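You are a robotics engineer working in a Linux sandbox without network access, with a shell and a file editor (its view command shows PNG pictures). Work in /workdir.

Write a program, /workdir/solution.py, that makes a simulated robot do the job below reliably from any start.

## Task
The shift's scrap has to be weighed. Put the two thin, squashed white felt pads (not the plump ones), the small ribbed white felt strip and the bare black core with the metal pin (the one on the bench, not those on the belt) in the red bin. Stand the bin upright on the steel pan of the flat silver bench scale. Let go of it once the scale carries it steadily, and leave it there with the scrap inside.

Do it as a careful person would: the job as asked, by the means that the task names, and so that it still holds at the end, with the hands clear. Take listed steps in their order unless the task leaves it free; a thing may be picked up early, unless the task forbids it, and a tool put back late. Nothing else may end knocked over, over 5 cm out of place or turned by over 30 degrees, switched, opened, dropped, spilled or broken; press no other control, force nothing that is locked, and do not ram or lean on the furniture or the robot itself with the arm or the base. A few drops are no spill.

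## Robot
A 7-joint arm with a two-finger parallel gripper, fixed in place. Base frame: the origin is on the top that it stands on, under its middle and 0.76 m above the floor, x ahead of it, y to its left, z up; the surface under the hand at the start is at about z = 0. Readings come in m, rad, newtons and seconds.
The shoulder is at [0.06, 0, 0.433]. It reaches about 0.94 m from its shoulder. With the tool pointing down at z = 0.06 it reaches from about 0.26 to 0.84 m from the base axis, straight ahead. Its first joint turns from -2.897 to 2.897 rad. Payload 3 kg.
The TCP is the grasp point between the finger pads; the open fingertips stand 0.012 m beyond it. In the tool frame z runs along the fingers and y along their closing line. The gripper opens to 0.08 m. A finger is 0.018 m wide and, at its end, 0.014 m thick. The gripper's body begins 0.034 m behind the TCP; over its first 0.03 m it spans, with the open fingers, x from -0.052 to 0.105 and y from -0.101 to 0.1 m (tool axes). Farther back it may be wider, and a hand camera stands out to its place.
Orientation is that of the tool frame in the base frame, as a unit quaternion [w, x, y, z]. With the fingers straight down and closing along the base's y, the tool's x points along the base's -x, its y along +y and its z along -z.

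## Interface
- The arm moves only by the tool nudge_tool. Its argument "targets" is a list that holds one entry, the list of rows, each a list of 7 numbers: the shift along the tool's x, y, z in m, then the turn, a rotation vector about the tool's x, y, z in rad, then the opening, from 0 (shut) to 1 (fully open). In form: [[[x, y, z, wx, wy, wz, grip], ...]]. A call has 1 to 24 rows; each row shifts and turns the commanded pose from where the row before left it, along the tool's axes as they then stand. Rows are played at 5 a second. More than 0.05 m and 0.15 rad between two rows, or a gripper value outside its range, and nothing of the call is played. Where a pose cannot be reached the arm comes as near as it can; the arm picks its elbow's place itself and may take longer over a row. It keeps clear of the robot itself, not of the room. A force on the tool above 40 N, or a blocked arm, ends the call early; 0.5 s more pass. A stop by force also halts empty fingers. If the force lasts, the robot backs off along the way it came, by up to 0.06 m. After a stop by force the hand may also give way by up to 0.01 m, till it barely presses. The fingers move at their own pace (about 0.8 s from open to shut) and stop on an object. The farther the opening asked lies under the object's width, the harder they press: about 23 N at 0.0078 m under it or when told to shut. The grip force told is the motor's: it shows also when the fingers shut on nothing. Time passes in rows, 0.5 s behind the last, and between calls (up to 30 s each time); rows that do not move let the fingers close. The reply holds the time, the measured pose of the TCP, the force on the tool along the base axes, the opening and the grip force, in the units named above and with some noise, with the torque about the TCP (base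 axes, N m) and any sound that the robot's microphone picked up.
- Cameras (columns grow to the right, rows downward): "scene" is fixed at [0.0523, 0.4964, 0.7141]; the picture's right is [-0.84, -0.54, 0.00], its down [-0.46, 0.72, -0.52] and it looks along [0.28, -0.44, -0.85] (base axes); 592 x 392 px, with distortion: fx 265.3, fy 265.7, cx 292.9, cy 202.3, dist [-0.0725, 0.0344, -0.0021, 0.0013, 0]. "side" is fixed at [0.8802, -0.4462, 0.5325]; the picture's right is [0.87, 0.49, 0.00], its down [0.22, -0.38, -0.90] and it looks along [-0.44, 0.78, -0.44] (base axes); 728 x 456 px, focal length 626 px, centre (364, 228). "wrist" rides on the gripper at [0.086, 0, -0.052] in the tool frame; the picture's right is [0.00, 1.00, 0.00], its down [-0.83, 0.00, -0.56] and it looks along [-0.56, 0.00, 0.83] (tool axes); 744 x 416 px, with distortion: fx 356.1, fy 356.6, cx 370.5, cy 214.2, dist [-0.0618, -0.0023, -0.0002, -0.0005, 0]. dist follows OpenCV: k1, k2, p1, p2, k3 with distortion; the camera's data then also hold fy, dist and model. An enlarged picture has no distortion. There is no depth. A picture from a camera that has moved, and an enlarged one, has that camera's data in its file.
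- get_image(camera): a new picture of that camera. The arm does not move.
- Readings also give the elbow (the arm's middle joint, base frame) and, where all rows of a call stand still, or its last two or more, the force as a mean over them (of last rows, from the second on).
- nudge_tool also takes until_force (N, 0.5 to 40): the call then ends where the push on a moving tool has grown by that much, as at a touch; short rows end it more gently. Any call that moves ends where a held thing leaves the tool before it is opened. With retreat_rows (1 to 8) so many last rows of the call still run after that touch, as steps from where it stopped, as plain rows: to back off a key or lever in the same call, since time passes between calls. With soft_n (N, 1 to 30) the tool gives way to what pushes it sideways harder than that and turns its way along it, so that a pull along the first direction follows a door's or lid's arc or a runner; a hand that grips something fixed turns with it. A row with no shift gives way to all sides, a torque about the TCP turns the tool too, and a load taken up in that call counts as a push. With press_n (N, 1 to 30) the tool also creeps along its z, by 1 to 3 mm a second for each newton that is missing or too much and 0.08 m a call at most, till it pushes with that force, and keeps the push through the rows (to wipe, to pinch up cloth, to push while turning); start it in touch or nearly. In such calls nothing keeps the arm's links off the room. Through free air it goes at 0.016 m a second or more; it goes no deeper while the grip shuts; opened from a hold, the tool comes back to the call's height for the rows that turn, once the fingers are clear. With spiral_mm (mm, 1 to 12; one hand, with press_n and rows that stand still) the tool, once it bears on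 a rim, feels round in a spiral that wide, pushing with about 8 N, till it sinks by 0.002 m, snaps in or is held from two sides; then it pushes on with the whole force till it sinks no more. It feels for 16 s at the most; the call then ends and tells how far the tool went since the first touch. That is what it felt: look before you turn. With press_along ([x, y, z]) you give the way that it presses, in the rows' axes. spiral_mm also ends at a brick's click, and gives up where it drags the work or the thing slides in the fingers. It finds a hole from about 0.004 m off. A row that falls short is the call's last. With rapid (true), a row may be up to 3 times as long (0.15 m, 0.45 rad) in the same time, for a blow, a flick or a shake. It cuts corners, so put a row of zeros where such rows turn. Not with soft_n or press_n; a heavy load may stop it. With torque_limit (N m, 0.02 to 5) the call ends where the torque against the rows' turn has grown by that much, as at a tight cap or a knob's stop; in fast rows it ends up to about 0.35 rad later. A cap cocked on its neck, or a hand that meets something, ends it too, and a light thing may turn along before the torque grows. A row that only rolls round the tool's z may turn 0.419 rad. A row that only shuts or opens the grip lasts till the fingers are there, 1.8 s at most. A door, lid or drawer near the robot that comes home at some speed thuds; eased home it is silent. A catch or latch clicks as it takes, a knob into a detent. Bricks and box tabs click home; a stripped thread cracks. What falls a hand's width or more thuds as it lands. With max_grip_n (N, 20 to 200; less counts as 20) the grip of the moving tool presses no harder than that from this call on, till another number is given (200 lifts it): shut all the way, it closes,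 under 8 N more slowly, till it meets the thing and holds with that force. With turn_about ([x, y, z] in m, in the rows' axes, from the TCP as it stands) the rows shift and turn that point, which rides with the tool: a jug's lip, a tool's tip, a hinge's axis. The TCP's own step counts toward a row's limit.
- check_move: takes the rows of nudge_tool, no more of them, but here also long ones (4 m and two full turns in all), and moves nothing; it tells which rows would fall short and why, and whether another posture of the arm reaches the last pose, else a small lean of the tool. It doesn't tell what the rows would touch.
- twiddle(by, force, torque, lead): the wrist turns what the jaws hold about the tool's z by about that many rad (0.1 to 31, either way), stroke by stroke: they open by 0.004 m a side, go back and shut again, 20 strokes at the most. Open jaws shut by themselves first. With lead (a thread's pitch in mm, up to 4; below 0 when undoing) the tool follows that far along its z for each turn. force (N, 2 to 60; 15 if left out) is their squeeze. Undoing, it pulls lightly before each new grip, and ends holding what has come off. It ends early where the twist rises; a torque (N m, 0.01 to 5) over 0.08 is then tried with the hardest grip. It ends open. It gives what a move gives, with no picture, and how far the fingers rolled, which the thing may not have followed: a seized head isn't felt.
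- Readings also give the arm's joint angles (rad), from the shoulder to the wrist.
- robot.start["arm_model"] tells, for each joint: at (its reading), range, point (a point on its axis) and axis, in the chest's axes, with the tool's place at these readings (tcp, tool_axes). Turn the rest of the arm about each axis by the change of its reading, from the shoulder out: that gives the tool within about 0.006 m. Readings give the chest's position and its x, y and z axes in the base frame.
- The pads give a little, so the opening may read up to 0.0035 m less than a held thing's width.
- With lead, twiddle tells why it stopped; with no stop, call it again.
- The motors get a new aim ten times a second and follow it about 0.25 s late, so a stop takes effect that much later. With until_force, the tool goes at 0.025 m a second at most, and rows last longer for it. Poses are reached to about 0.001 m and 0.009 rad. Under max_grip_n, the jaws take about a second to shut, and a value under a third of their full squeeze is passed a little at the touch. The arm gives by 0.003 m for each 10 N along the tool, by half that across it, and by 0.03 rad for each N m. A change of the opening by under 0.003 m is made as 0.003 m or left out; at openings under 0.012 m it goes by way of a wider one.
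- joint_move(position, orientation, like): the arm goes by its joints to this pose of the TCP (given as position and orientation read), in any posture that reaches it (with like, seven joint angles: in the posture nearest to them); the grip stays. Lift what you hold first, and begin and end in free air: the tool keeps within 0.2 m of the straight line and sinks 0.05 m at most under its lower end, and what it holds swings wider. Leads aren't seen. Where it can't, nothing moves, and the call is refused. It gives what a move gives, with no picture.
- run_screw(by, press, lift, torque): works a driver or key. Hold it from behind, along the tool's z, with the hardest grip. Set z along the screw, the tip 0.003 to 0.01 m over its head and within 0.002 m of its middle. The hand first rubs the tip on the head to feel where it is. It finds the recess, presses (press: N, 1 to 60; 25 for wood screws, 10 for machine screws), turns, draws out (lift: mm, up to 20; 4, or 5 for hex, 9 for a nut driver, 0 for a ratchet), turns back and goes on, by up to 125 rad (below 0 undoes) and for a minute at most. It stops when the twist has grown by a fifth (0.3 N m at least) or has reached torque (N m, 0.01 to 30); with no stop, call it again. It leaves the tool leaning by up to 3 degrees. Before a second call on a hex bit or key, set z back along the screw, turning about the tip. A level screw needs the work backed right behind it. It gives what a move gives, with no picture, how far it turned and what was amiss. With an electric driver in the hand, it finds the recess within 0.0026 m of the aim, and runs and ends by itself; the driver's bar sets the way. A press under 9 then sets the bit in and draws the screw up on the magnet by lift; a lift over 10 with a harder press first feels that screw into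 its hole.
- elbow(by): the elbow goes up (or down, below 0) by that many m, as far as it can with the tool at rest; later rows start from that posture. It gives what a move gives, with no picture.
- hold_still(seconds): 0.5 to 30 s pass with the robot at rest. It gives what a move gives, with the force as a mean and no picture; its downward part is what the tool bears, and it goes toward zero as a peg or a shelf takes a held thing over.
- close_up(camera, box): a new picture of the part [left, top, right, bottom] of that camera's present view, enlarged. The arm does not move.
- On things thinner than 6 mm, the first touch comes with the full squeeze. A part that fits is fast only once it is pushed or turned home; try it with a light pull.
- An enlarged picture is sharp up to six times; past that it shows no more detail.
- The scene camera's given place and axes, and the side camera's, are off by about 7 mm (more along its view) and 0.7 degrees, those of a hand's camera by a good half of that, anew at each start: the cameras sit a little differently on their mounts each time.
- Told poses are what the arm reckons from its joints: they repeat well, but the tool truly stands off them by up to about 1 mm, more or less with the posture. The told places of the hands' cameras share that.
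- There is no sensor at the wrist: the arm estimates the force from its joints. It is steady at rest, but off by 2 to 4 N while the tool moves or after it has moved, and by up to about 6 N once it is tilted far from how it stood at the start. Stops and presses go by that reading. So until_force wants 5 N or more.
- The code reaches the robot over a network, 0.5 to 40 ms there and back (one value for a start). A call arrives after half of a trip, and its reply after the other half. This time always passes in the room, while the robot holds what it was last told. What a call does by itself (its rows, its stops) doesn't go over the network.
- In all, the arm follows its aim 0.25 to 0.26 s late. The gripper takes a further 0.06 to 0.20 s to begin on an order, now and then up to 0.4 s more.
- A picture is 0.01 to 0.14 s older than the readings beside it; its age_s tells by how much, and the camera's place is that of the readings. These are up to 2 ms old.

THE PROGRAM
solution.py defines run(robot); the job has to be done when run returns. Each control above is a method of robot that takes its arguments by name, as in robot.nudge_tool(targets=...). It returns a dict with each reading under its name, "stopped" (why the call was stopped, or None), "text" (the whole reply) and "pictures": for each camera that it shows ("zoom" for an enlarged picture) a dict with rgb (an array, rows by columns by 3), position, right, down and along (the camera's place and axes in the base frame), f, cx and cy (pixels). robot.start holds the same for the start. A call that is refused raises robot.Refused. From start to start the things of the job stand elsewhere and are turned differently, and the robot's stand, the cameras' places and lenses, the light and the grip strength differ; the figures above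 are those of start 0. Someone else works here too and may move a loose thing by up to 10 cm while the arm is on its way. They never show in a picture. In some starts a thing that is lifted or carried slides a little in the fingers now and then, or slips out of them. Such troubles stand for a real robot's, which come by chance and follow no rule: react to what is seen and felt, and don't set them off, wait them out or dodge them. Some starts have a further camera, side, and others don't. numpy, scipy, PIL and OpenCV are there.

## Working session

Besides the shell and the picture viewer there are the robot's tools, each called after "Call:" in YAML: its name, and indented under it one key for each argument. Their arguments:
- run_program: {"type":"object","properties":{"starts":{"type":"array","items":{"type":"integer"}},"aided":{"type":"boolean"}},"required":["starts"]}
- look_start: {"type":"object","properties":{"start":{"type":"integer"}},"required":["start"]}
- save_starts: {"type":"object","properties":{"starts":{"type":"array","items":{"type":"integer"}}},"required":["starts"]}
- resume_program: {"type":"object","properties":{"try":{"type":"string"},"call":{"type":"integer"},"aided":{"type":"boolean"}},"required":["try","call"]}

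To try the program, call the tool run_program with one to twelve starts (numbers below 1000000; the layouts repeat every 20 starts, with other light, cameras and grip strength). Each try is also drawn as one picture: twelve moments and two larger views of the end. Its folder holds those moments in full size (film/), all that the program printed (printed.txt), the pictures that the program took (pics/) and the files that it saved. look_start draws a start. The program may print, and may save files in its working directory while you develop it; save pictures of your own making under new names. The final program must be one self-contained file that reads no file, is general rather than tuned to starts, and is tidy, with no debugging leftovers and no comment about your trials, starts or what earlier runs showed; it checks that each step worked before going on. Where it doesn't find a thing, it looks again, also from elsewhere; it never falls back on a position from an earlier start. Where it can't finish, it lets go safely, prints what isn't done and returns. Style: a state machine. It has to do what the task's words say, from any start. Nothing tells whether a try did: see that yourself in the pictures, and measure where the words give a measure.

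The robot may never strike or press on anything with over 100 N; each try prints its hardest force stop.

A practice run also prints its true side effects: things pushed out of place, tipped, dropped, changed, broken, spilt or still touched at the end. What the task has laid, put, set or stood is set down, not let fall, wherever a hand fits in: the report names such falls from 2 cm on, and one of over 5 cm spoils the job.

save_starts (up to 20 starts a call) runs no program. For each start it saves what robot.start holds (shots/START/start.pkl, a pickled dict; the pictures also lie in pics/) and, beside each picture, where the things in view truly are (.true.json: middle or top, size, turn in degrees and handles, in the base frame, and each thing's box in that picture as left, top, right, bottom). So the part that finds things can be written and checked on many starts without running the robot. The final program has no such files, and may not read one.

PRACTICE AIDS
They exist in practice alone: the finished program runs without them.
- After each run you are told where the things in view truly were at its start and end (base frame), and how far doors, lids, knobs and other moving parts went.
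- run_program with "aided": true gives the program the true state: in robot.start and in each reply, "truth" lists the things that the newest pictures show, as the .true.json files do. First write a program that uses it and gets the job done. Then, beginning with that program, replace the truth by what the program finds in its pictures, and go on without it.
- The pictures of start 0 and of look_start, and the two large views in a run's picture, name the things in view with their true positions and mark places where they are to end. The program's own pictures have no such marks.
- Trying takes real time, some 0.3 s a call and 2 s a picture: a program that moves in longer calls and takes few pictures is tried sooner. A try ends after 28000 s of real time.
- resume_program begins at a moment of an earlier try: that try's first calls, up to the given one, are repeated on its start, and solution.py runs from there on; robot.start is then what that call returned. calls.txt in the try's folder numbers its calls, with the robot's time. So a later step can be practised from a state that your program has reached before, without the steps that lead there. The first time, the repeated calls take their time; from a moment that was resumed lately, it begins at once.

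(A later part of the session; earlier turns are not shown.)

View /workdir/viz/scene_0.png

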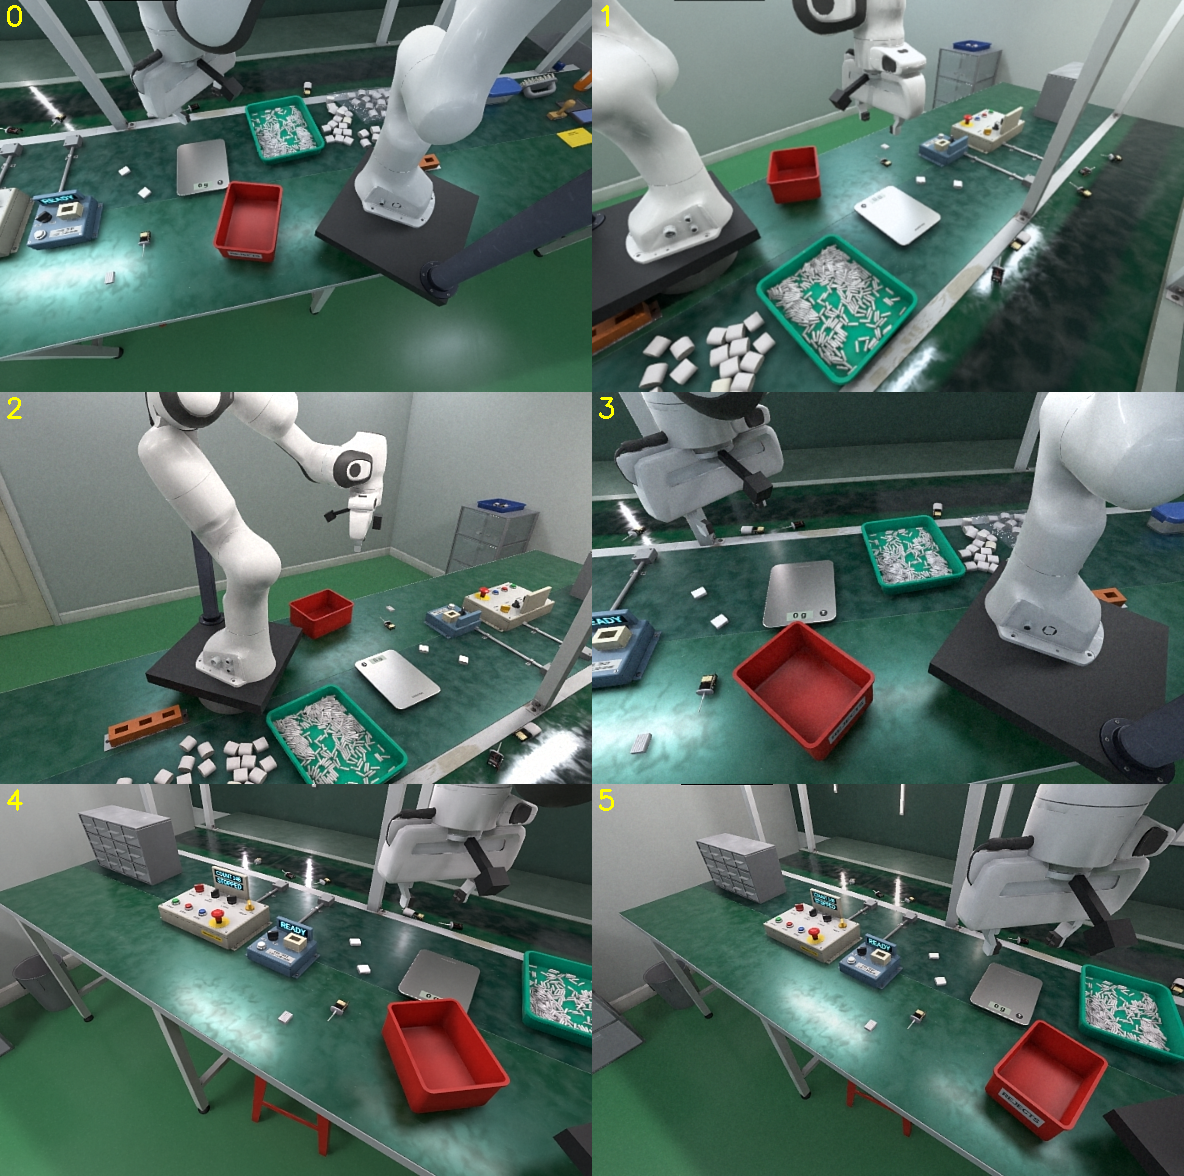

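View /workdir/viz/scene_6.png

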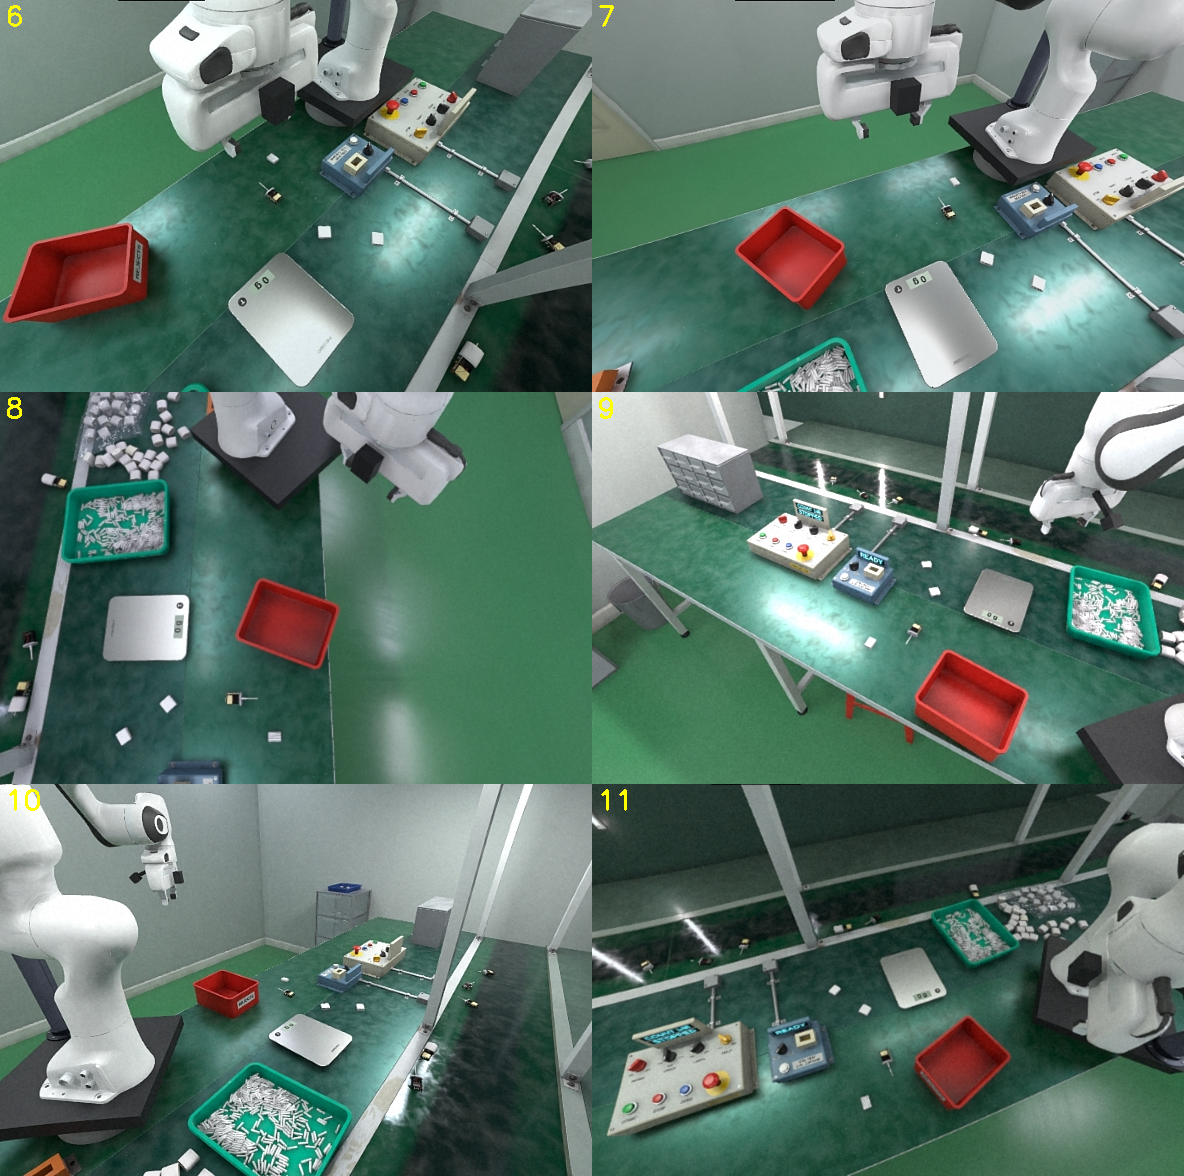

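View /workdir/viz/scene_12.png

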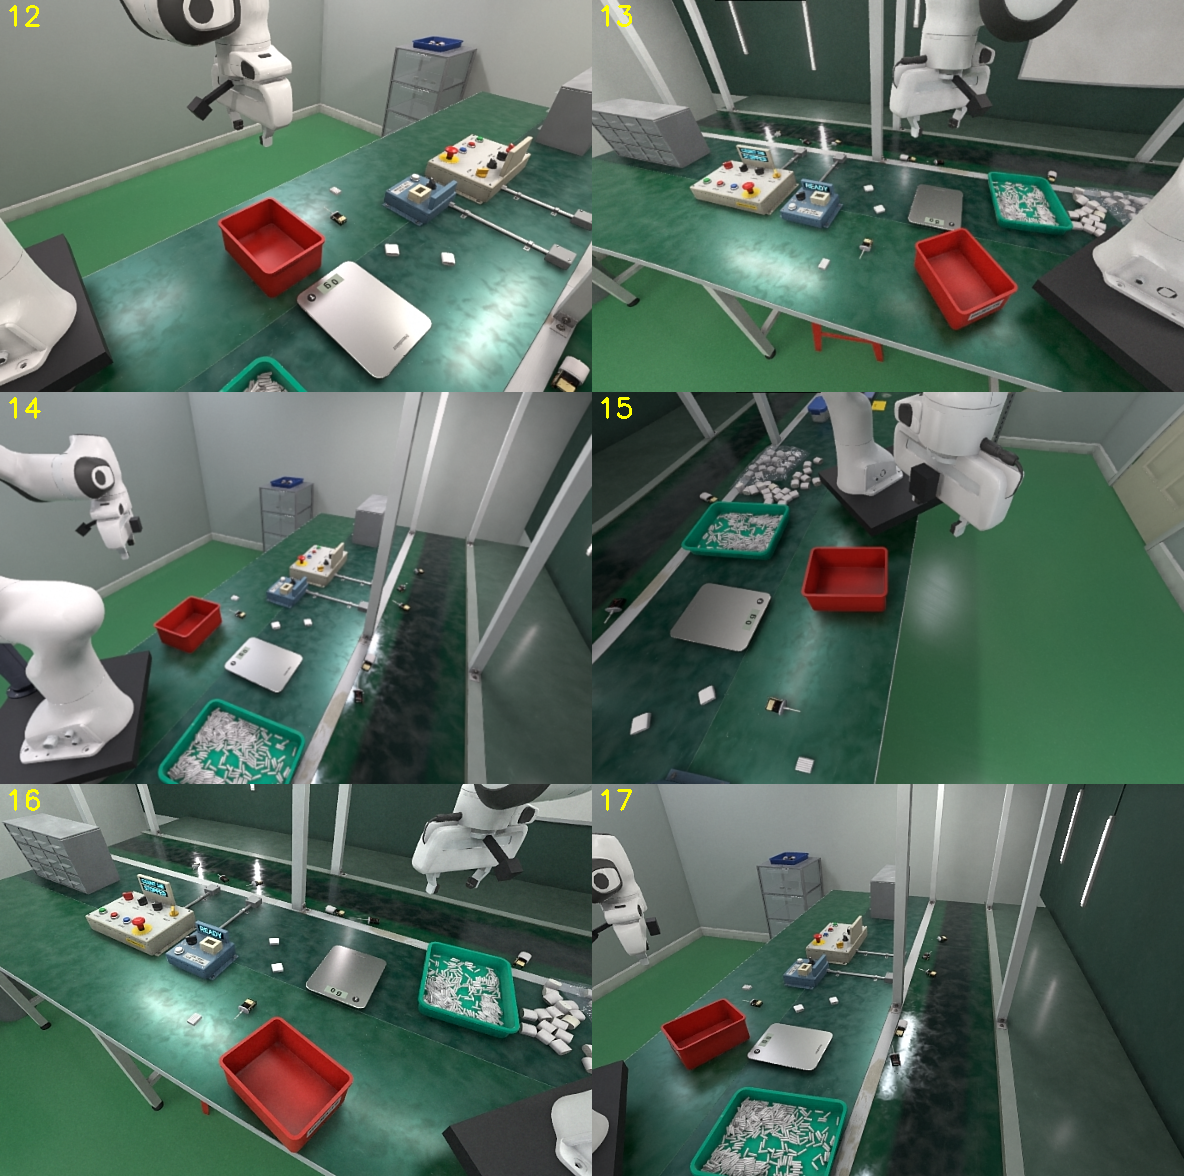

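View /workdir/viz/wrist_0.png

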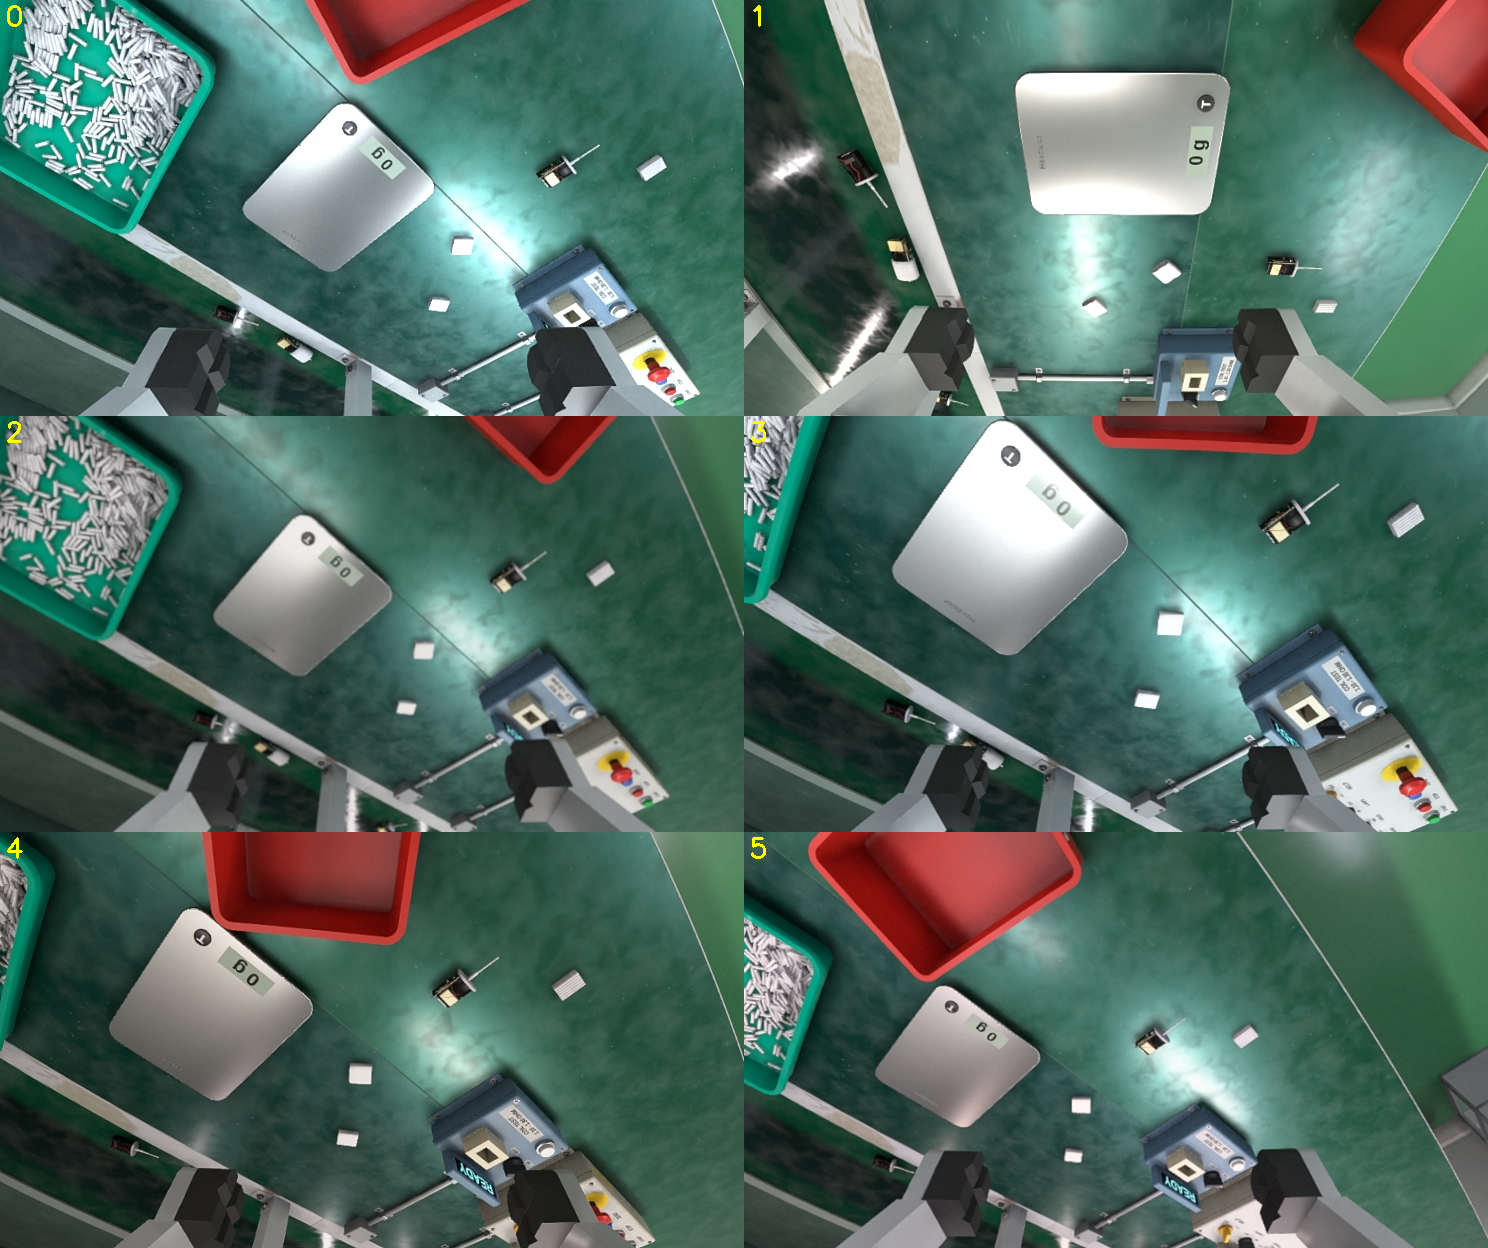

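```bash
cd /workdir; python3 -c "
import pickle,numpy as np
for i in range(20):
    s=pickle.load(open(f'shots/{i}/start.pkl','rb'))
    m=s['arm_model']; w=s['pictures']['wrist']; sc=s['pictures']['scene']; sd=s['pictures']['side']
    print(i,m['point'][0],np.round(m['at'],2),'wf',w['f'],w['cx'],w['cy'],np.round(w['dist'][:2],3),'sf',sc['f'],sd['position'],sd['f'])
s=pickle.load(open(f'shots/19/start.pkl','rb'))
print(s['arm_model'])
"
python3 - <<'E'
import pickle,cv2,numpy as np
ims=[]
for i,c in [(18,'scene'),(19,'scene'),(7,'side'),(19,'side')]:
    s=pickle.load(open(f'/workdir/shots/{i}/start.pkl','rb'))
    im=s['pictures'][c]['rgb'][:,:,::-1].copy()
    ims.append(cv2.resize(im,(728,456)))
cv2.imwrite('/workdir/viz/a.png',np.vstack([np.hstack(ims[:2]),np.hstack(ims[2:])]))
E
```

```text
0 [0.06, 0.0, 0.0] [ 0.51 -0.27  0.04  2.52  0.01  0.89  0.54] wf 356.1 370.5 214.2 [-0.062 -0.002] sf 265.3 [ 0.8802 -0.4462  0.5325] 626.4
1 [0.06, 0.0, 0.0] [-0.6  -0.15 -0.03  2.54 -0.01  0.75 -0.62] wf 356.1 370.5 214.2 [-0.062 -0.002] sf 268.9 [0.7396 0.7504 0.4339] 599.1
2 [0.06, 0.0, 0.0] [ 0.84 -0.53  0.02  2.69  0.01  0.98  0.85] wf 356.1 370.5 214.2 [-0.062 -0.002] sf 323.7 [0.6667 1.0369 0.4903] 514.9
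3 [0.06, 0.0, 0.0] [ 0.6   0.06  0.01  2.34 -0.    0.75  0.61] wf 356.1 370.5 214.2 [-0.062 -0.002] sf 299.4 [-0.3552  0.475   0.4327] 626.4
4 [0.06, 0.0, 0.0] [ 0.71  0.04  0.01  2.31 -0.    0.79  0.72] wf 356.1 370.5 214.2 [-0.062 -0.002] sf 309.9 [0.2986 1.374  0.5573] 626.4
5 [0.06, 0.0, 0.0] [ 0.98 -0.14  0.06  2.38  0.01  0.9   1.04] wf 356.1 370.5 214.2 [-0.062 -0.002] sf 264.0 [-0.4476  0.4042  0.4037] 626.4
6 [0.06, 0.0, 0.0] [-1.29  0.01 -0.03  2.35  0.    0.77 -1.32] wf 356.1 370.5 214.2 [-0.062 -0.002] sf 247.4 [-0.7114 -0.6344  0.5428] 544.6
7 [0.06, 0.0, 0.0] [-1.47  0.02 -0.    2.28  0.    0.85 -1.47] wf 356.1 370.5 214.2 [-0.062 -0.002] sf 232.0 [ 0.54   -1.2302  0.5932] 597.1
8 [0.06, 0.0, 0.0] [ 1.29 -0.3   0.19  2.67  0.08  0.77  1.42] wf 356.1 370.5 214.2 [-0.062 -0.002] sf 273.1 [0.43   1.1649 0.4033] 555.2
9 [0.06, 0.0, 0.0] [ 0.2  -0.15  0.05  2.53  0.01  0.76  0.24] wf 356.1 370.5 214.2 [-0.062 -0.002] sf 306.2 [-0.2743  0.6598  0.4606] 623.7
10 [0.06, 0.0, 0.0] [ 1.31 -0.18  0.17  2.37  0.04  0.95  1.46] wf 356.1 370.5 214.2 [-0.062 -0.002] sf 276.6 [0.8272 1.0169 0.4733] 538.8
11 [0.06, 0.0, 0.0] [ 1.17 -0.46  0.03  2.68  0.02  0.92  1.19] wf 356.1 370.5 214.2 [-0.062 -0.002] sf 246.1 [-0.0815  0.952   0.3267] 578.5
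12 [0.06, 0.0, 0.0] [ 0.26 -0.11 -0.31  2.53 -0.05  0.71 -0.01] wf 356.1 370.5 214.2 [-0.062 -0.002] sf 317.2 [ 0.5871 -0.9346  0.5046] 618.1
13 [0.06, 0.0, 0.0] [ 0.71 -0.1   0.05  2.35  0.01  0.9   0.76] wf 356.1 370.5 214.2 [-0.062 -0.002] sf 243.6 [ 0.4435 -0.5623  0.348 ] 626.4
14 [0.06, 0.0, 0.0] [ 1.25 -0.57  0.04  2.72  0.03  1.    1.27] wf 356.1 370.5 214.2 [-0.062 -0.002] sf 275.3 [1.0849 0.5684 0.5384] 478.4
15 [0.06, 0.0, 0.0] [ 1.31 -0.11  0.06  2.55  0.01  0.7   1.36] wf 356.1 370.5 214.2 [-0.062 -0.002] sf 233.7 [-0.1937  0.9151  0.4046] 626.4
16 [0.06, 0.0, 0.0] [ 0.09 -0.18  0.03  2.6   0.01  0.72  0.11] wf 356.1 370.5 214.2 [-0.062 -0.002] sf 293.0 [ 0.3392 -0.4584  0.4894] 569.9
17 [0.06, 0.0, 0.0] [ 0.95 -0.33  0.04  2.7   0.02  0.76  0.97] wf 356.1 370.5 214.2 [-0.062 -0.002] sf 329.3 [0.4851 1.0414 0.4784] 494.3
18 [0.06, 0.0, 0.0] [-0.79 -0.2  -0.01  2.43 -0.    0.91 -0.79] wf 356.1 370.5 214.2 [-0.062 -0.002] sf 243.1 [0.6253 0.3304 0.4863] 584.4
19 [0.06, 0.0, 0.0] [ 0.   -1.06  0.    2.7   0.01  2.18  0.02] wf 356.1 370.5 214.2 [-0.062 -0.002] sf 210.9 [-0.5611 -0.8039  0.5848] 563.9
{'at': [0.00436, -1.05697, 0.00087, 2.70334, 0.0103, 2.18149, 0.02478], 'range': [[-2.86234, 2.86234], [-1.72788, 1.72788], [-2.86234, 2.86234], [0.10472, 3.03687], [-2.86234, 2.86234], [-0.57596, 3.12414], [-3.64774, 2.07694]], 'point': [[0.06, 0.0, 0.0], [0.06, 0.0, 0.0], [-0.2152, -0.0012, 0.1554], [-0.1746, -0.001, 0.2272], [0.2145, 0.0009, 0.2805], [0.2145, 0.0009, 0.2805], [0.2147, 0.0023, 0.1419]], 'axis': [[0.0, 0.0, 1.0], [-0.0044, 1.0, 0.0], [-0.8709, -0.0038, 0.4915], [-0.0048, 1.0, -0.0007], [0.9971, 0.0047, -0.0755], [-0.004, 0.9999, 0.0096], [-0.6338, 0.0049, -0.7735]], 'slides': [False, False, False, False, False, False, False], 'tcp': [0.1514, 0.0028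, 0.0646], 'tool_axes': [[-0.7734, 0.0155, 0.6338], [0.0151, 0.9999, -0.0061], [-0.6338, 0.0049, -0.7735]]}
```

View /workdir/viz/a.png

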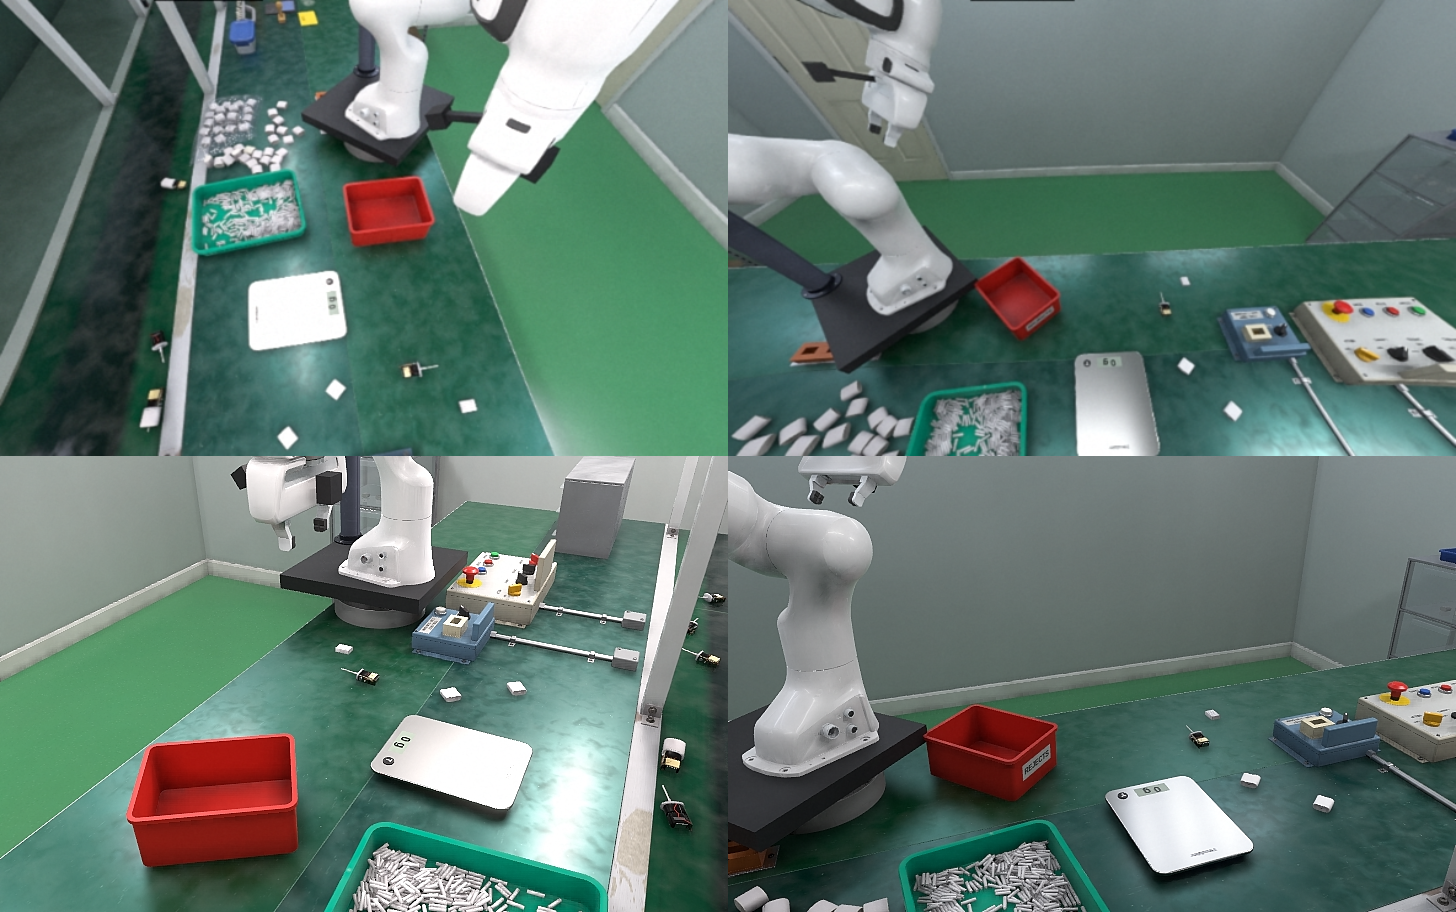

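```bash
cd /workdir; mkdir -p dev; cat > dev/mini.py <<'E'
import numpy as np, cv2, pickle, time
from scipy.spatial.transform import Rotation as Rot

def R_of(q): return Rot.from_quat([q[1],q[2],q[3],q[0]]).as_matrix()
def q_of(R):
    x,y,z,w=Rot.from_matrix(R).as_quat(); return [w,x,y,z]
def tool(yaw,pitch=0.,roll=0.):
    R0=np.array([[-1,0,0],[0,1,0],[0,0,-1.]])
    return Rot.from_euler('z',yaw).as_matrix()@R0@Rot.from_euler('y',pitch).as_matrix()@Rot.from_euler('x',roll).as_matrix()
class Arm:
    def __init__(s,robot):
        s.r=robot; s.last=robot.start; s.grip=1.0
    @property
    def p(s): return np.array(s.last['position'])
    @property
    def R(s): return R_of(s.last['orientation'])
    def rows(s,p,R,step=0.045,turn=0.14,grip=None):
        p0,R0=s.p,s.R
        rv=Rot.from_matrix(R0.T@R).as_rotvec()
        n=int(max(1,np.ceil(np.linalg.norm(p-p0)/step),np.ceil(np.linalg.norm(rv)/turn)))
        out=[]
        for k in range(n):
            Rk=R0@Rot.from_rotvec(rv*k/n).as_matrix()
            out.append([*(Rk.T@(p-p0)/n),*(rv/n),s.grip if grip is None else grip])
        return [[float(v) for v in r] for r in out]
    def go(s,p,R,step=0.045,turn=0.14,**kw):
        p=np.array(p,float)
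        rows=s.rows(p,R,step,turn)
        for k in range(0,len(rows),24):
            s.last=s.r.nudge_tool(targets=[rows[k:k+24]],**kw)
            if s.last['stopped']: print('STOP',s.last['stopped']); break
        print('go',np.round(p,4),'err',np.round(s.p-p,4),round(float(np.linalg.norm(Rot.from_matrix(s.R.T@R).as_rotvec())),4),s.last['joint angles'],s.last['ft_force'],'t',s.last['time'],list(s.last.get('pictures',{})))
    def set_grip(s,g,**kw):
        s.grip=g
        s.last=s.r.nudge_tool(targets=[[[0,0,0,0,0,0,g]]],**kw)
        print('grip',g,s.last['opening'],s.last['grasp_force'],s.last['time'])
E
cat dev/mini.py > solution.py; cat >> solution.py <<'E'

def run(robot):
    a=Arm(robot)
    print([m for m in dir(robot) if not m.startswith('_')])
    a.go([0.45,0.3,0.3],tool(0.5,0.3))
    print(a.last['text']); print(list(a.last))
    r=robot.get_image(camera='wrist'); print(r['text']); print(list(r))
    r=robot.check_move(targets=[a.rows(np.array([0.816,0.338,0.02]),tool(0.4),step=1,turn=5)]); print(r['text']); print({k:v for k,v in r.items() if k!='text'})
    r=robot.check_move(targets=[a.rows(np.array([0.6,0.338,0.02]),tool(0.4),step=1,turn=5)]); print(r['text']); print({k:v for k,v in r.items() if k!='text'})
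    def look(p,yaw,d,name):
        R=tool(yaw,0.0)
        cam=np.array(p)-d*(R@np.array([-0.56,0,0.83]))
        a.go(cam-R@np.array([0.086,0,-0.052]),R)
        robot.get_image(camera='wrist')
        r=robot.close_up(camera='wrist',box=[370-93,214-52,370+93,214+52]); print(name,r['text'],r['pictures']['zoom']['rgb'].shape,{k:v for k,v in r['pictures']['zoom'].items() if k!='rgb'})
    look([0.689,0.359,0.006],0.4,0.22,'pad1')
    look([0.558,0.601,0.005],0.9,0.22,'strip')
    look([0.552,0.481,0.009],0.9,0.25,'core')
    a.go([0.4,0.3,0.25],tool(0.6))
    look([0.40,0.25,0.085],0.6,0.25,'bin')
    a.go([0.4,0.0,0.25],tool(0.0))
    look([0.30,-0.28,0.01],-0.8,0.3,'plump')
    a.go([0.4,0.0,0.25],tool(0.0))
    a.go([0.45,0.0,0.2],tool(0.0))
    r=robot.get_image(camera='side')
    r=robot.get_image(camera='scene')
    a.go([0.35,0.2,0.45],tool(0.6,-0.0))
    a.go([0.3,0.3,0.5],tool(2.0,-1.2))
    robot.get_image(camera='wrist')
E
```

```text
(no output)
```

Call:
run_program:
  starts: [0]
  aided: true

```text
start 0: the program ran to its end; ended at 25 s after 28 calls; force stops 0; side effects: none; picture: runs/002_start0/film.png
truly, at the start (base frame, m): crushed pad middle [0.816, 0.338, 0.006], turned -10.0 degrees; reject bin middle [0.322, 0.265, 0.043], turned -153.0 degrees; crushed pad middle [0.689, 0.359, 0.006], turned -2.0 degrees; ribbed felt strip middle [0.558, 0.601, 0.005], turned -135.0 degrees; core with a torn wire middle [0.552, 0.481, 0.009], turned -135.0 degrees; bench scale pan top [0.614, 0.164, 0.018], turned -135.0 degrees; bench scale tare button middle [0.501, 0.199, 0.019], slid to -0.0 (shut 0.0, open 0.002); bench scale middle [0.601, 0.177, 0.009], turned -135.0 degrees; wick sleeve middle [0.427, 0.039, 0.009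], turned -86.0 degrees; wick sleeve middle [0.428, 0.031, 0.012], turned -79.0 degrees; wick sleeve middle [0.433, 0.027, 0.013], turned -82.0 degrees; wick sleeve middle [0.416, 0.017, 0.017], turned 3.0 degrees; wick sleeve middle [0.441, 0.027, 0.009], turned -74.0 degrees; wick sleeve middle [0.408, 0.019, 0.013], turned 10.0 degrees; wick sleeve middle [0.445, 0.023, 0.008], turned -72.0 degrees; wick sleeve middle [0.416, 0.013, 0.013], turned -52.0 degrees
truly, at the end (base frame, m): crushed pad middle [0.816, 0.338, 0.006], turned -10.0 degrees; reject bin middle [0.322, 0.265, 0.043], turned -153.0 degrees; crushed pad middle [0.689, 0.359, 0.006], turned -2.0 degrees; ribbed felt strip middle [0.558, 0.601, 0.005], turned -135.0 degrees; core with a torn wire middle [0.552, 0.481, 0.009], turned -135.0 degrees; bench scale pan top [0.614, 0.164, 0.018], turned -135.0 degrees
truly, parts that move: bench scale tare button slides from 0 (shut) to 2 (open) mm: -0 at the start, -0 to -0 on the way, -0 at the end; tester power switch turns from 0 (shut) to 90 (open) degrees: 90 at the start, 90 to 90 on the way, 90 at the end; test key slides from 0 (shut) to 5 (open) mm: -0 at the start, -0 to -0 on the way, -0 at the end; emergency stop slides from 0 (shut) to 9 (open) mm: -0 at the start, -0 to -0 on the way, -0 at the end
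.011, 0.131, 1.281, -0.143, 0.859, 0.049] [-0.6, -1.1, 0.4] t 5.2 []
strip 3.98 times; it has an f, cx and cy of its own (417, 744, 3) {'position': array([0.4814, 0.5037, 0.1876]), 'right': array([-0.7832,  0.6218,  0.0011]), 'down': array([0.5138, 0.6463, 0.5642]), 'along': array([ 0.35  ,  0.4424, -0.8257]), 'f': 1415.8, 'cx': 373.8, 'cy': 209.1, 'age_s': 0.039}
go [0.5184 0.4387 0.1645] err [ 0.0001  0.0006 -0.0001] 0.0072 [0.653, 0.649, 0.115, 1.876, -0.117, 0.616, -0.061] [-0.9, -0.4, 1.0] t 6.7 []
core 3.98 times; it has an f, cx and cy of its own (417, 744, 3) {'position': array([0.4649, 0.3717, 0.2161]), 'right': array([-0.783 ,  0.6219,  0.0013]), 'down': array([0.5126, 0.6442, 0.5676]), 'along': array([ 0.3522,  0.4451, -0.8233]), 'f': 1415.8, 'cx': 373.8, 'cy': 209.1, 'age_s': 0.029}
go [0.4  0.3  0.25] err [0.0014 0.0002 0.0018] 0.0059 [0.613, 0.047, 0.108, 2.55, -0.007, 0.545, 0.12] [-0.6, -0.4, 0.2] t 8.4 []
go [0.3554 0.2195 0.2405] err [-0.0002  0.0002  0.0003] 0.0065 [0.571, -0.136, 0.075, 2.826, 0.016, 0.457, 0.035] [-0.1, 0.2, 1.6] t 9.7 []
bin 3.98 times; it has an f, cx and cy of its own (417, 744, 3) {'position': array([0.2843, 0.1717, 0.2933]), 'right': array([-0.5626,  0.8268, -0.0031]), 'down': array([0.6849, 0.4682, 0.5583]), 'along': array([ 0.463 ,  0.312 , -0.8296]), 'f': 1415.8, 'cx': 373.8, 'cy': 209.1, 'age_s': 0.03}
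go [0.4  0.   0.25] err [ 0.0004 -0.0003  0.    ] 0.0028 [0.161, -0.253, -0.188, 2.909, -0.099, 0.482, 0.065] [-0.3, -0.3, 0.9] t 11.4 []
go [ 0.2429 -0.2212  0.207 ] err [-0.0008  0.0002  0.0002] 0.0036 [-1.951, -0.682, 1.443, 2.967, 1.239, 0.724, -0.883] [0.2, -0.9, 0.5] t 15.8 []
plump 3.98 times; it has an f, cx and cy of its own (417, 744, 3) {'position': array([ 0.1827, -0.1587,  0.2598]), 'right': array([ 0.7183,  0.6958, -0.0013]), 'down': array([ 0.577 , -0.5945,  0.56  ]), 'along': array([ 0.3889, -0.4029, -0.8285]), 'f': 1415.8, 'cx': 373.8, 'cy': 209.1, 'age_s': 0.027}
go [0.4  0.   0.25] err [ 0.0003  0.0012 -0.0002] 0.006 [-1.176, -0.853, 1.396, 2.813, 1.141, 0.948, -0.771] [0.6, -0.5, 0.4] t 17.9 []
go [0.45 0.   0.2 ] err [ 0.0005  0.0003 -0.0006] 0.0049 [-1.534, -0.782, 1.737, 2.642, 1.243, 0.827, -0.838] [-0.6, -0.8, 0.5] t 18.9 []
go [0.35 0.2  0.45] err [-0.0023 -0.0001 -0.0006] 0.009 [-0.895, -1.559, 0.941, 2.506, 1.031, 1.911, -0.963] [-0.2, -2.1, 0.5] t 22.0 []
go [0.3 0.3 0.5] err [0.0009 0.0003 0.0014] 0.0044 [-0.881, -1.155, 0.913, 2.674, 1.712, 2.36, -2.162] [1.0, 0.7, -3.1] t 25.1 []
```

```bash
cd /workdir; ls runs runs/002_start0 runs/002_start0/pics | head -60; head -c 3500 runs/002_start0/printed.txt; head -5 runs/002_start0/calls.txt | cut -c1-300
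```

```text
runs:
002_start0

runs/002_start0:
calls.txt
film
film.png
pics
printed.txt
solution.py

runs/002_start0/pics:
000_scene.json
000_scene.png
000_side.json
000_side.png
000_wrist.json
000_wrist.png
002_wrist.json
002_wrist.png
006_wrist.json
006_wrist.png
007_zoom.json
007_zoom.png
010_wrist.json
010_wrist.png
011_zoom.json
011_zoom.png
013_wrist.json
013_wrist.png
014_zoom.json
014_zoom.png
017_wrist.json
017_wrist.png
018_zoom.json
018_zoom.png
022_wrist.json
022_wrist.png
023_zoom.json
023_zoom.png
027_side.json
027_side.png
028_scene.json
028_scene.png
032_wrist.json
032_wrist.png
['Refused', 'start']
go [0.45 0.3  0.3 ] err [-0.0002  0.0001  0.    ] 0.0067 [0.572, 0.173, 0.07, 2.164, 0.038, 1.107, 0.12] [1.2, -0.5, 1.2] t 1.6 []
time: 1.6
position: [0.4498, 0.3001, 0.3]
orientation: [-0.148, -0.245, 0.958, -0.036]
ft_force: [1.2, -0.5, 1.2]
ft_torque: [0.15, -0.1, -0.04]
opening: 0.0801
grasp_force: 0.2
joint angles: [0.572, 0.173, 0.07, 2.164, 0.038, 1.107, 0.12]
elbow: [0.1709, 0.0778, 0.7299]
joints allow a turn about the tool's z of: [1.92, -3.84]
chest position: [-0.0002, -0.0, 0.4329]
chest axes: [[1.0, 0.0, 0.0], [0.0, 1.0, 0.0], [0.0, 0.0, 1.0]]
['stopped', 'text', 'time', 'position', 'orientation', 'ft_force', 'ft_torque', 'opening', 'grasp_force', 'joint angles', 'elbow', "joints allow a turn about the tool's z of", 'chest position', 'chest axes', 'truth', 'pictures']
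taken
['stopped', 'text', 'taken', 'truth', 'pictures']
would fall short: row 1 (row 1: the arm is stretched; short by 0.063 m and 0.052 rad; no clear posture reaches the last pose from here)
{'stopped': None, 'would fall short': 'row 1 (row 1: the arm is stretched; short by 0.063 m and 0.052 rad; no clear posture reaches the last pose from here)', 'truth': [{'name': 'crushed pad', 'centre': [0.816, 0.338, 0.006], 'size': [0.028, 0.012, 0.03], 'yaw': -10.0, 'tilt': 90, 'foot_top_z': [0.0, 0.012]}, {'name': 'reject bin', 'centre': [0.322, 0.265, 0.043], 'size': [0.153, 0.203, 0.085], 'yaw': -153.0, 'tilt': 0, 'foot_top_z': [0.0, 0.085]}, {'name': 'crushed pad', 'centre': [0.689, 0.359, 0.006], 'size': [0.031, 0.012, 0.029], 'yaw': -2.0, 'tilt': 90, 'foot_top_z': [0.0, 0.012]}, {'name': 'ribbed felt strip', 'centre': [0.558, 0.601, 0.005], 'size': [0.021, 0.009, 0.03], 'yaw': -135.0, 'tilt': 90, 'foot_top_z': [0.0, 0.009]}, {'name': 'core with a torn wire', 'centre': [0.552, 0.481, 0.009], 'size': [0.032, 0.018, 0.081], 'yaw': -135.0, 'tilt': 86, 'foot_top_z': [-0.003, 0.021]}, {'name': 'bench scale pan', 'top': [0.614, 0.164, 0.018], 'size': [0.146, 0.14], 'yaw': -135.0}, {'name': 'bench scale tare button', 'centre': [0.501, 0.199, 0.019], 'handles': [[0.501, 0.199, 0.021]], 'moves': 'slides', 'axis': [0.0, 0.0, -1.0], 'now': -0.0, 'shut_open': [0.0, 0.002]}, {'name': 'bench scale', 'centre': [0.601, 0.177, 0.009], 'size': [0.17, 0.22, 0.018], 'yaw': -135.0, 'tilt': 0, 'foot_top_z': [0.0, 0.018]}, {'name': 'wick sleeve', 'centre': [0.427, 0.039, 0.009], 'size': [0.005, 0.005, 0.02], 'yaw': -86.0, 'tilt': 93, 'foot_top_z': [0.006, 0.013]}, {'name': 'wick sleeve', 'centre': [0.428, 0.031, 0.012], 'size': [0.005, 0.005, 0.02], 'yaw': -79.0, 'tilt': 94, 'foot_top_z': [0.009,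 0.016]}, {'name': 'wick sleeve', 'centre': [0.433, 0.027, 0.013], 'size': [0.005, 0.005, 0.02], 'yaw': -82.0, 'tilt': 98, 'foot_top_z': [0.008, 0.017]}, {'name': 'wick sleeve', 'centre': [0.441, 0.027, 0.009], 'size': [0.005, 0.005, 0.02], 'yaw': -74.0, 'tilt': 91, 'foot_top_z': [0.006, 0.012]}, {'name': 'wick sleeve', 'centre': [0.416, 0.017, 0.017], 'size': [0.005, 0.005, 0.02], 'yaw': 3.0, 'tilt': 80, 'foot_top_z': [0.013, 0.022]}, {'name': 'wick sleeve', 'centre': [0.445, 0.023, 0.008], 'size': [0.005, 0.005, 0.02], 'yaw': -72.0, 'tilt': 84, 'foot_top_z': [0.004, 0.012]}, {'name': 'wick sleeve', 'centre': [0.408, 0.019, 0.013], 'size': [0.005, 0.005, 0.02], 'yaw': 10.0, 'tilt': 77, 'foot_top_z': [0.007, 0.018]}, {'name': 'wick sleeve', 'centre': [0.446, 0.018, 0.009], 'size': [0.005, 0.005, 0.02], 'yaw': -72.0, 'tilt': 95, 'foot_top_z': [0.005, 0.012]}], 'pictures': {}1 1.6 s nudge_tool
2 1.6 s get_image
3 1.6 s check_move
4 1.6 s check_move
5 3.4 s nudge_tool
```

```bash
cd /workdir; cat > dev/mont.py <<'E'
import sys,cv2,numpy as np
out=sys.argv[1]; cols=int(sys.argv[2]); w=int(sys.argv[3]); fs=sys.argv[4:]
ims=[]
for f in fs:
    im=cv2.imread(f); h=int(round(im.shape[0]*w/im.shape[1])); im=cv2.resize(im,(w,h),interpolation=cv2.INTER_AREA if w<im.shape[1] else cv2.INTER_CUBIC)
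    cv2.putText(im,f.split('/')[-1][:-4],(3,14),0,0.45,(0,255,255),1); ims.append(im)
H=max(i.shape[0] for i in ims)
ims=[np.pad(i,((0,H-i.shape[0]),(0,0),(0,0))) for i in ims]
while len(ims)%cols: ims.append(np.zeros_like(ims[0]))
cv2.imwrite(out,np.vstack([np.hstack(ims[k:k+cols]) for k in range(0,len(ims),cols)]))
E
P=runs/002_start0/pics; python3 dev/mont.py viz/a.png 2 744 $P/007_zoom.png $P/011_zoom.png $P/014_zoom.png $P/018_zoom.png $P/022_wrist.png $P/023_zoom.png; python3 dev/mont.py viz/b.png 2 744 $P/027_side.png $P/028_scene.png $P/032_wrist.png $P/017_wrist.png; grep -v truth runs/002_start0/printed.txt | sed -n 17,22p | cut -c1-300
```

```text
every row is in reach
go [0.6547 0.3445 0.1366] err [ 0.0009 -0.0002  0.0016] 0.0086 [0.518, 0.831, 0.007, 1.611, -0.017, 0.698, 0.138] [-1.2, -1.2, 0.8] t 3.4 []
pad1 3.98 times; it has an f, cx and cy of its own (417, 744, 3) {'position': array([0.5762, 0.3108, 0.1899]), 'right': array([-0.3899,  0.9209, -0.0061]), 'down': array([0.7583, 0.3248, 0.5651]), 'along': array([ 0.5224,  0.2156, -0.825 ]), 'f': 1415.8, 'cx': 373.8, 'cy': 209.1, 'age_s': 0.025}
go [0.5349 0.5719 0.1356] err [-0.0001 -0.0013 -0.0001] 0.003 [0.782, 1.011, 0.131, 1.281, -0.143, 0.859, 0.049] [-0.6, -1.1, 0.4] t 5.2 []
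strip 3.98 times; it has an f, cx and cy of its own (417, 744, 3) {'position': array([0.4814, 0.5037, 0.1876]), 'right': array([-0.7832,  0.6218,  0.0011]), 'down': array([0.5138, 0.6463, 0.5642]), 'along': array([ 0.35  ,  0.4424, -0.8257]), 'f': 1415.8, 'cx': 373.8, 'cy': 209.1, 'age_s': 0.039}
go [0.5184 0.4387 0.1645] err [ 0.0001  0.0006 -0.0001] 0.0072 [0.653, 0.649, 0.115, 1.876, -0.117, 0.616, -0.061] [-0.9, -0.4, 1.0] t 6.7 []
```

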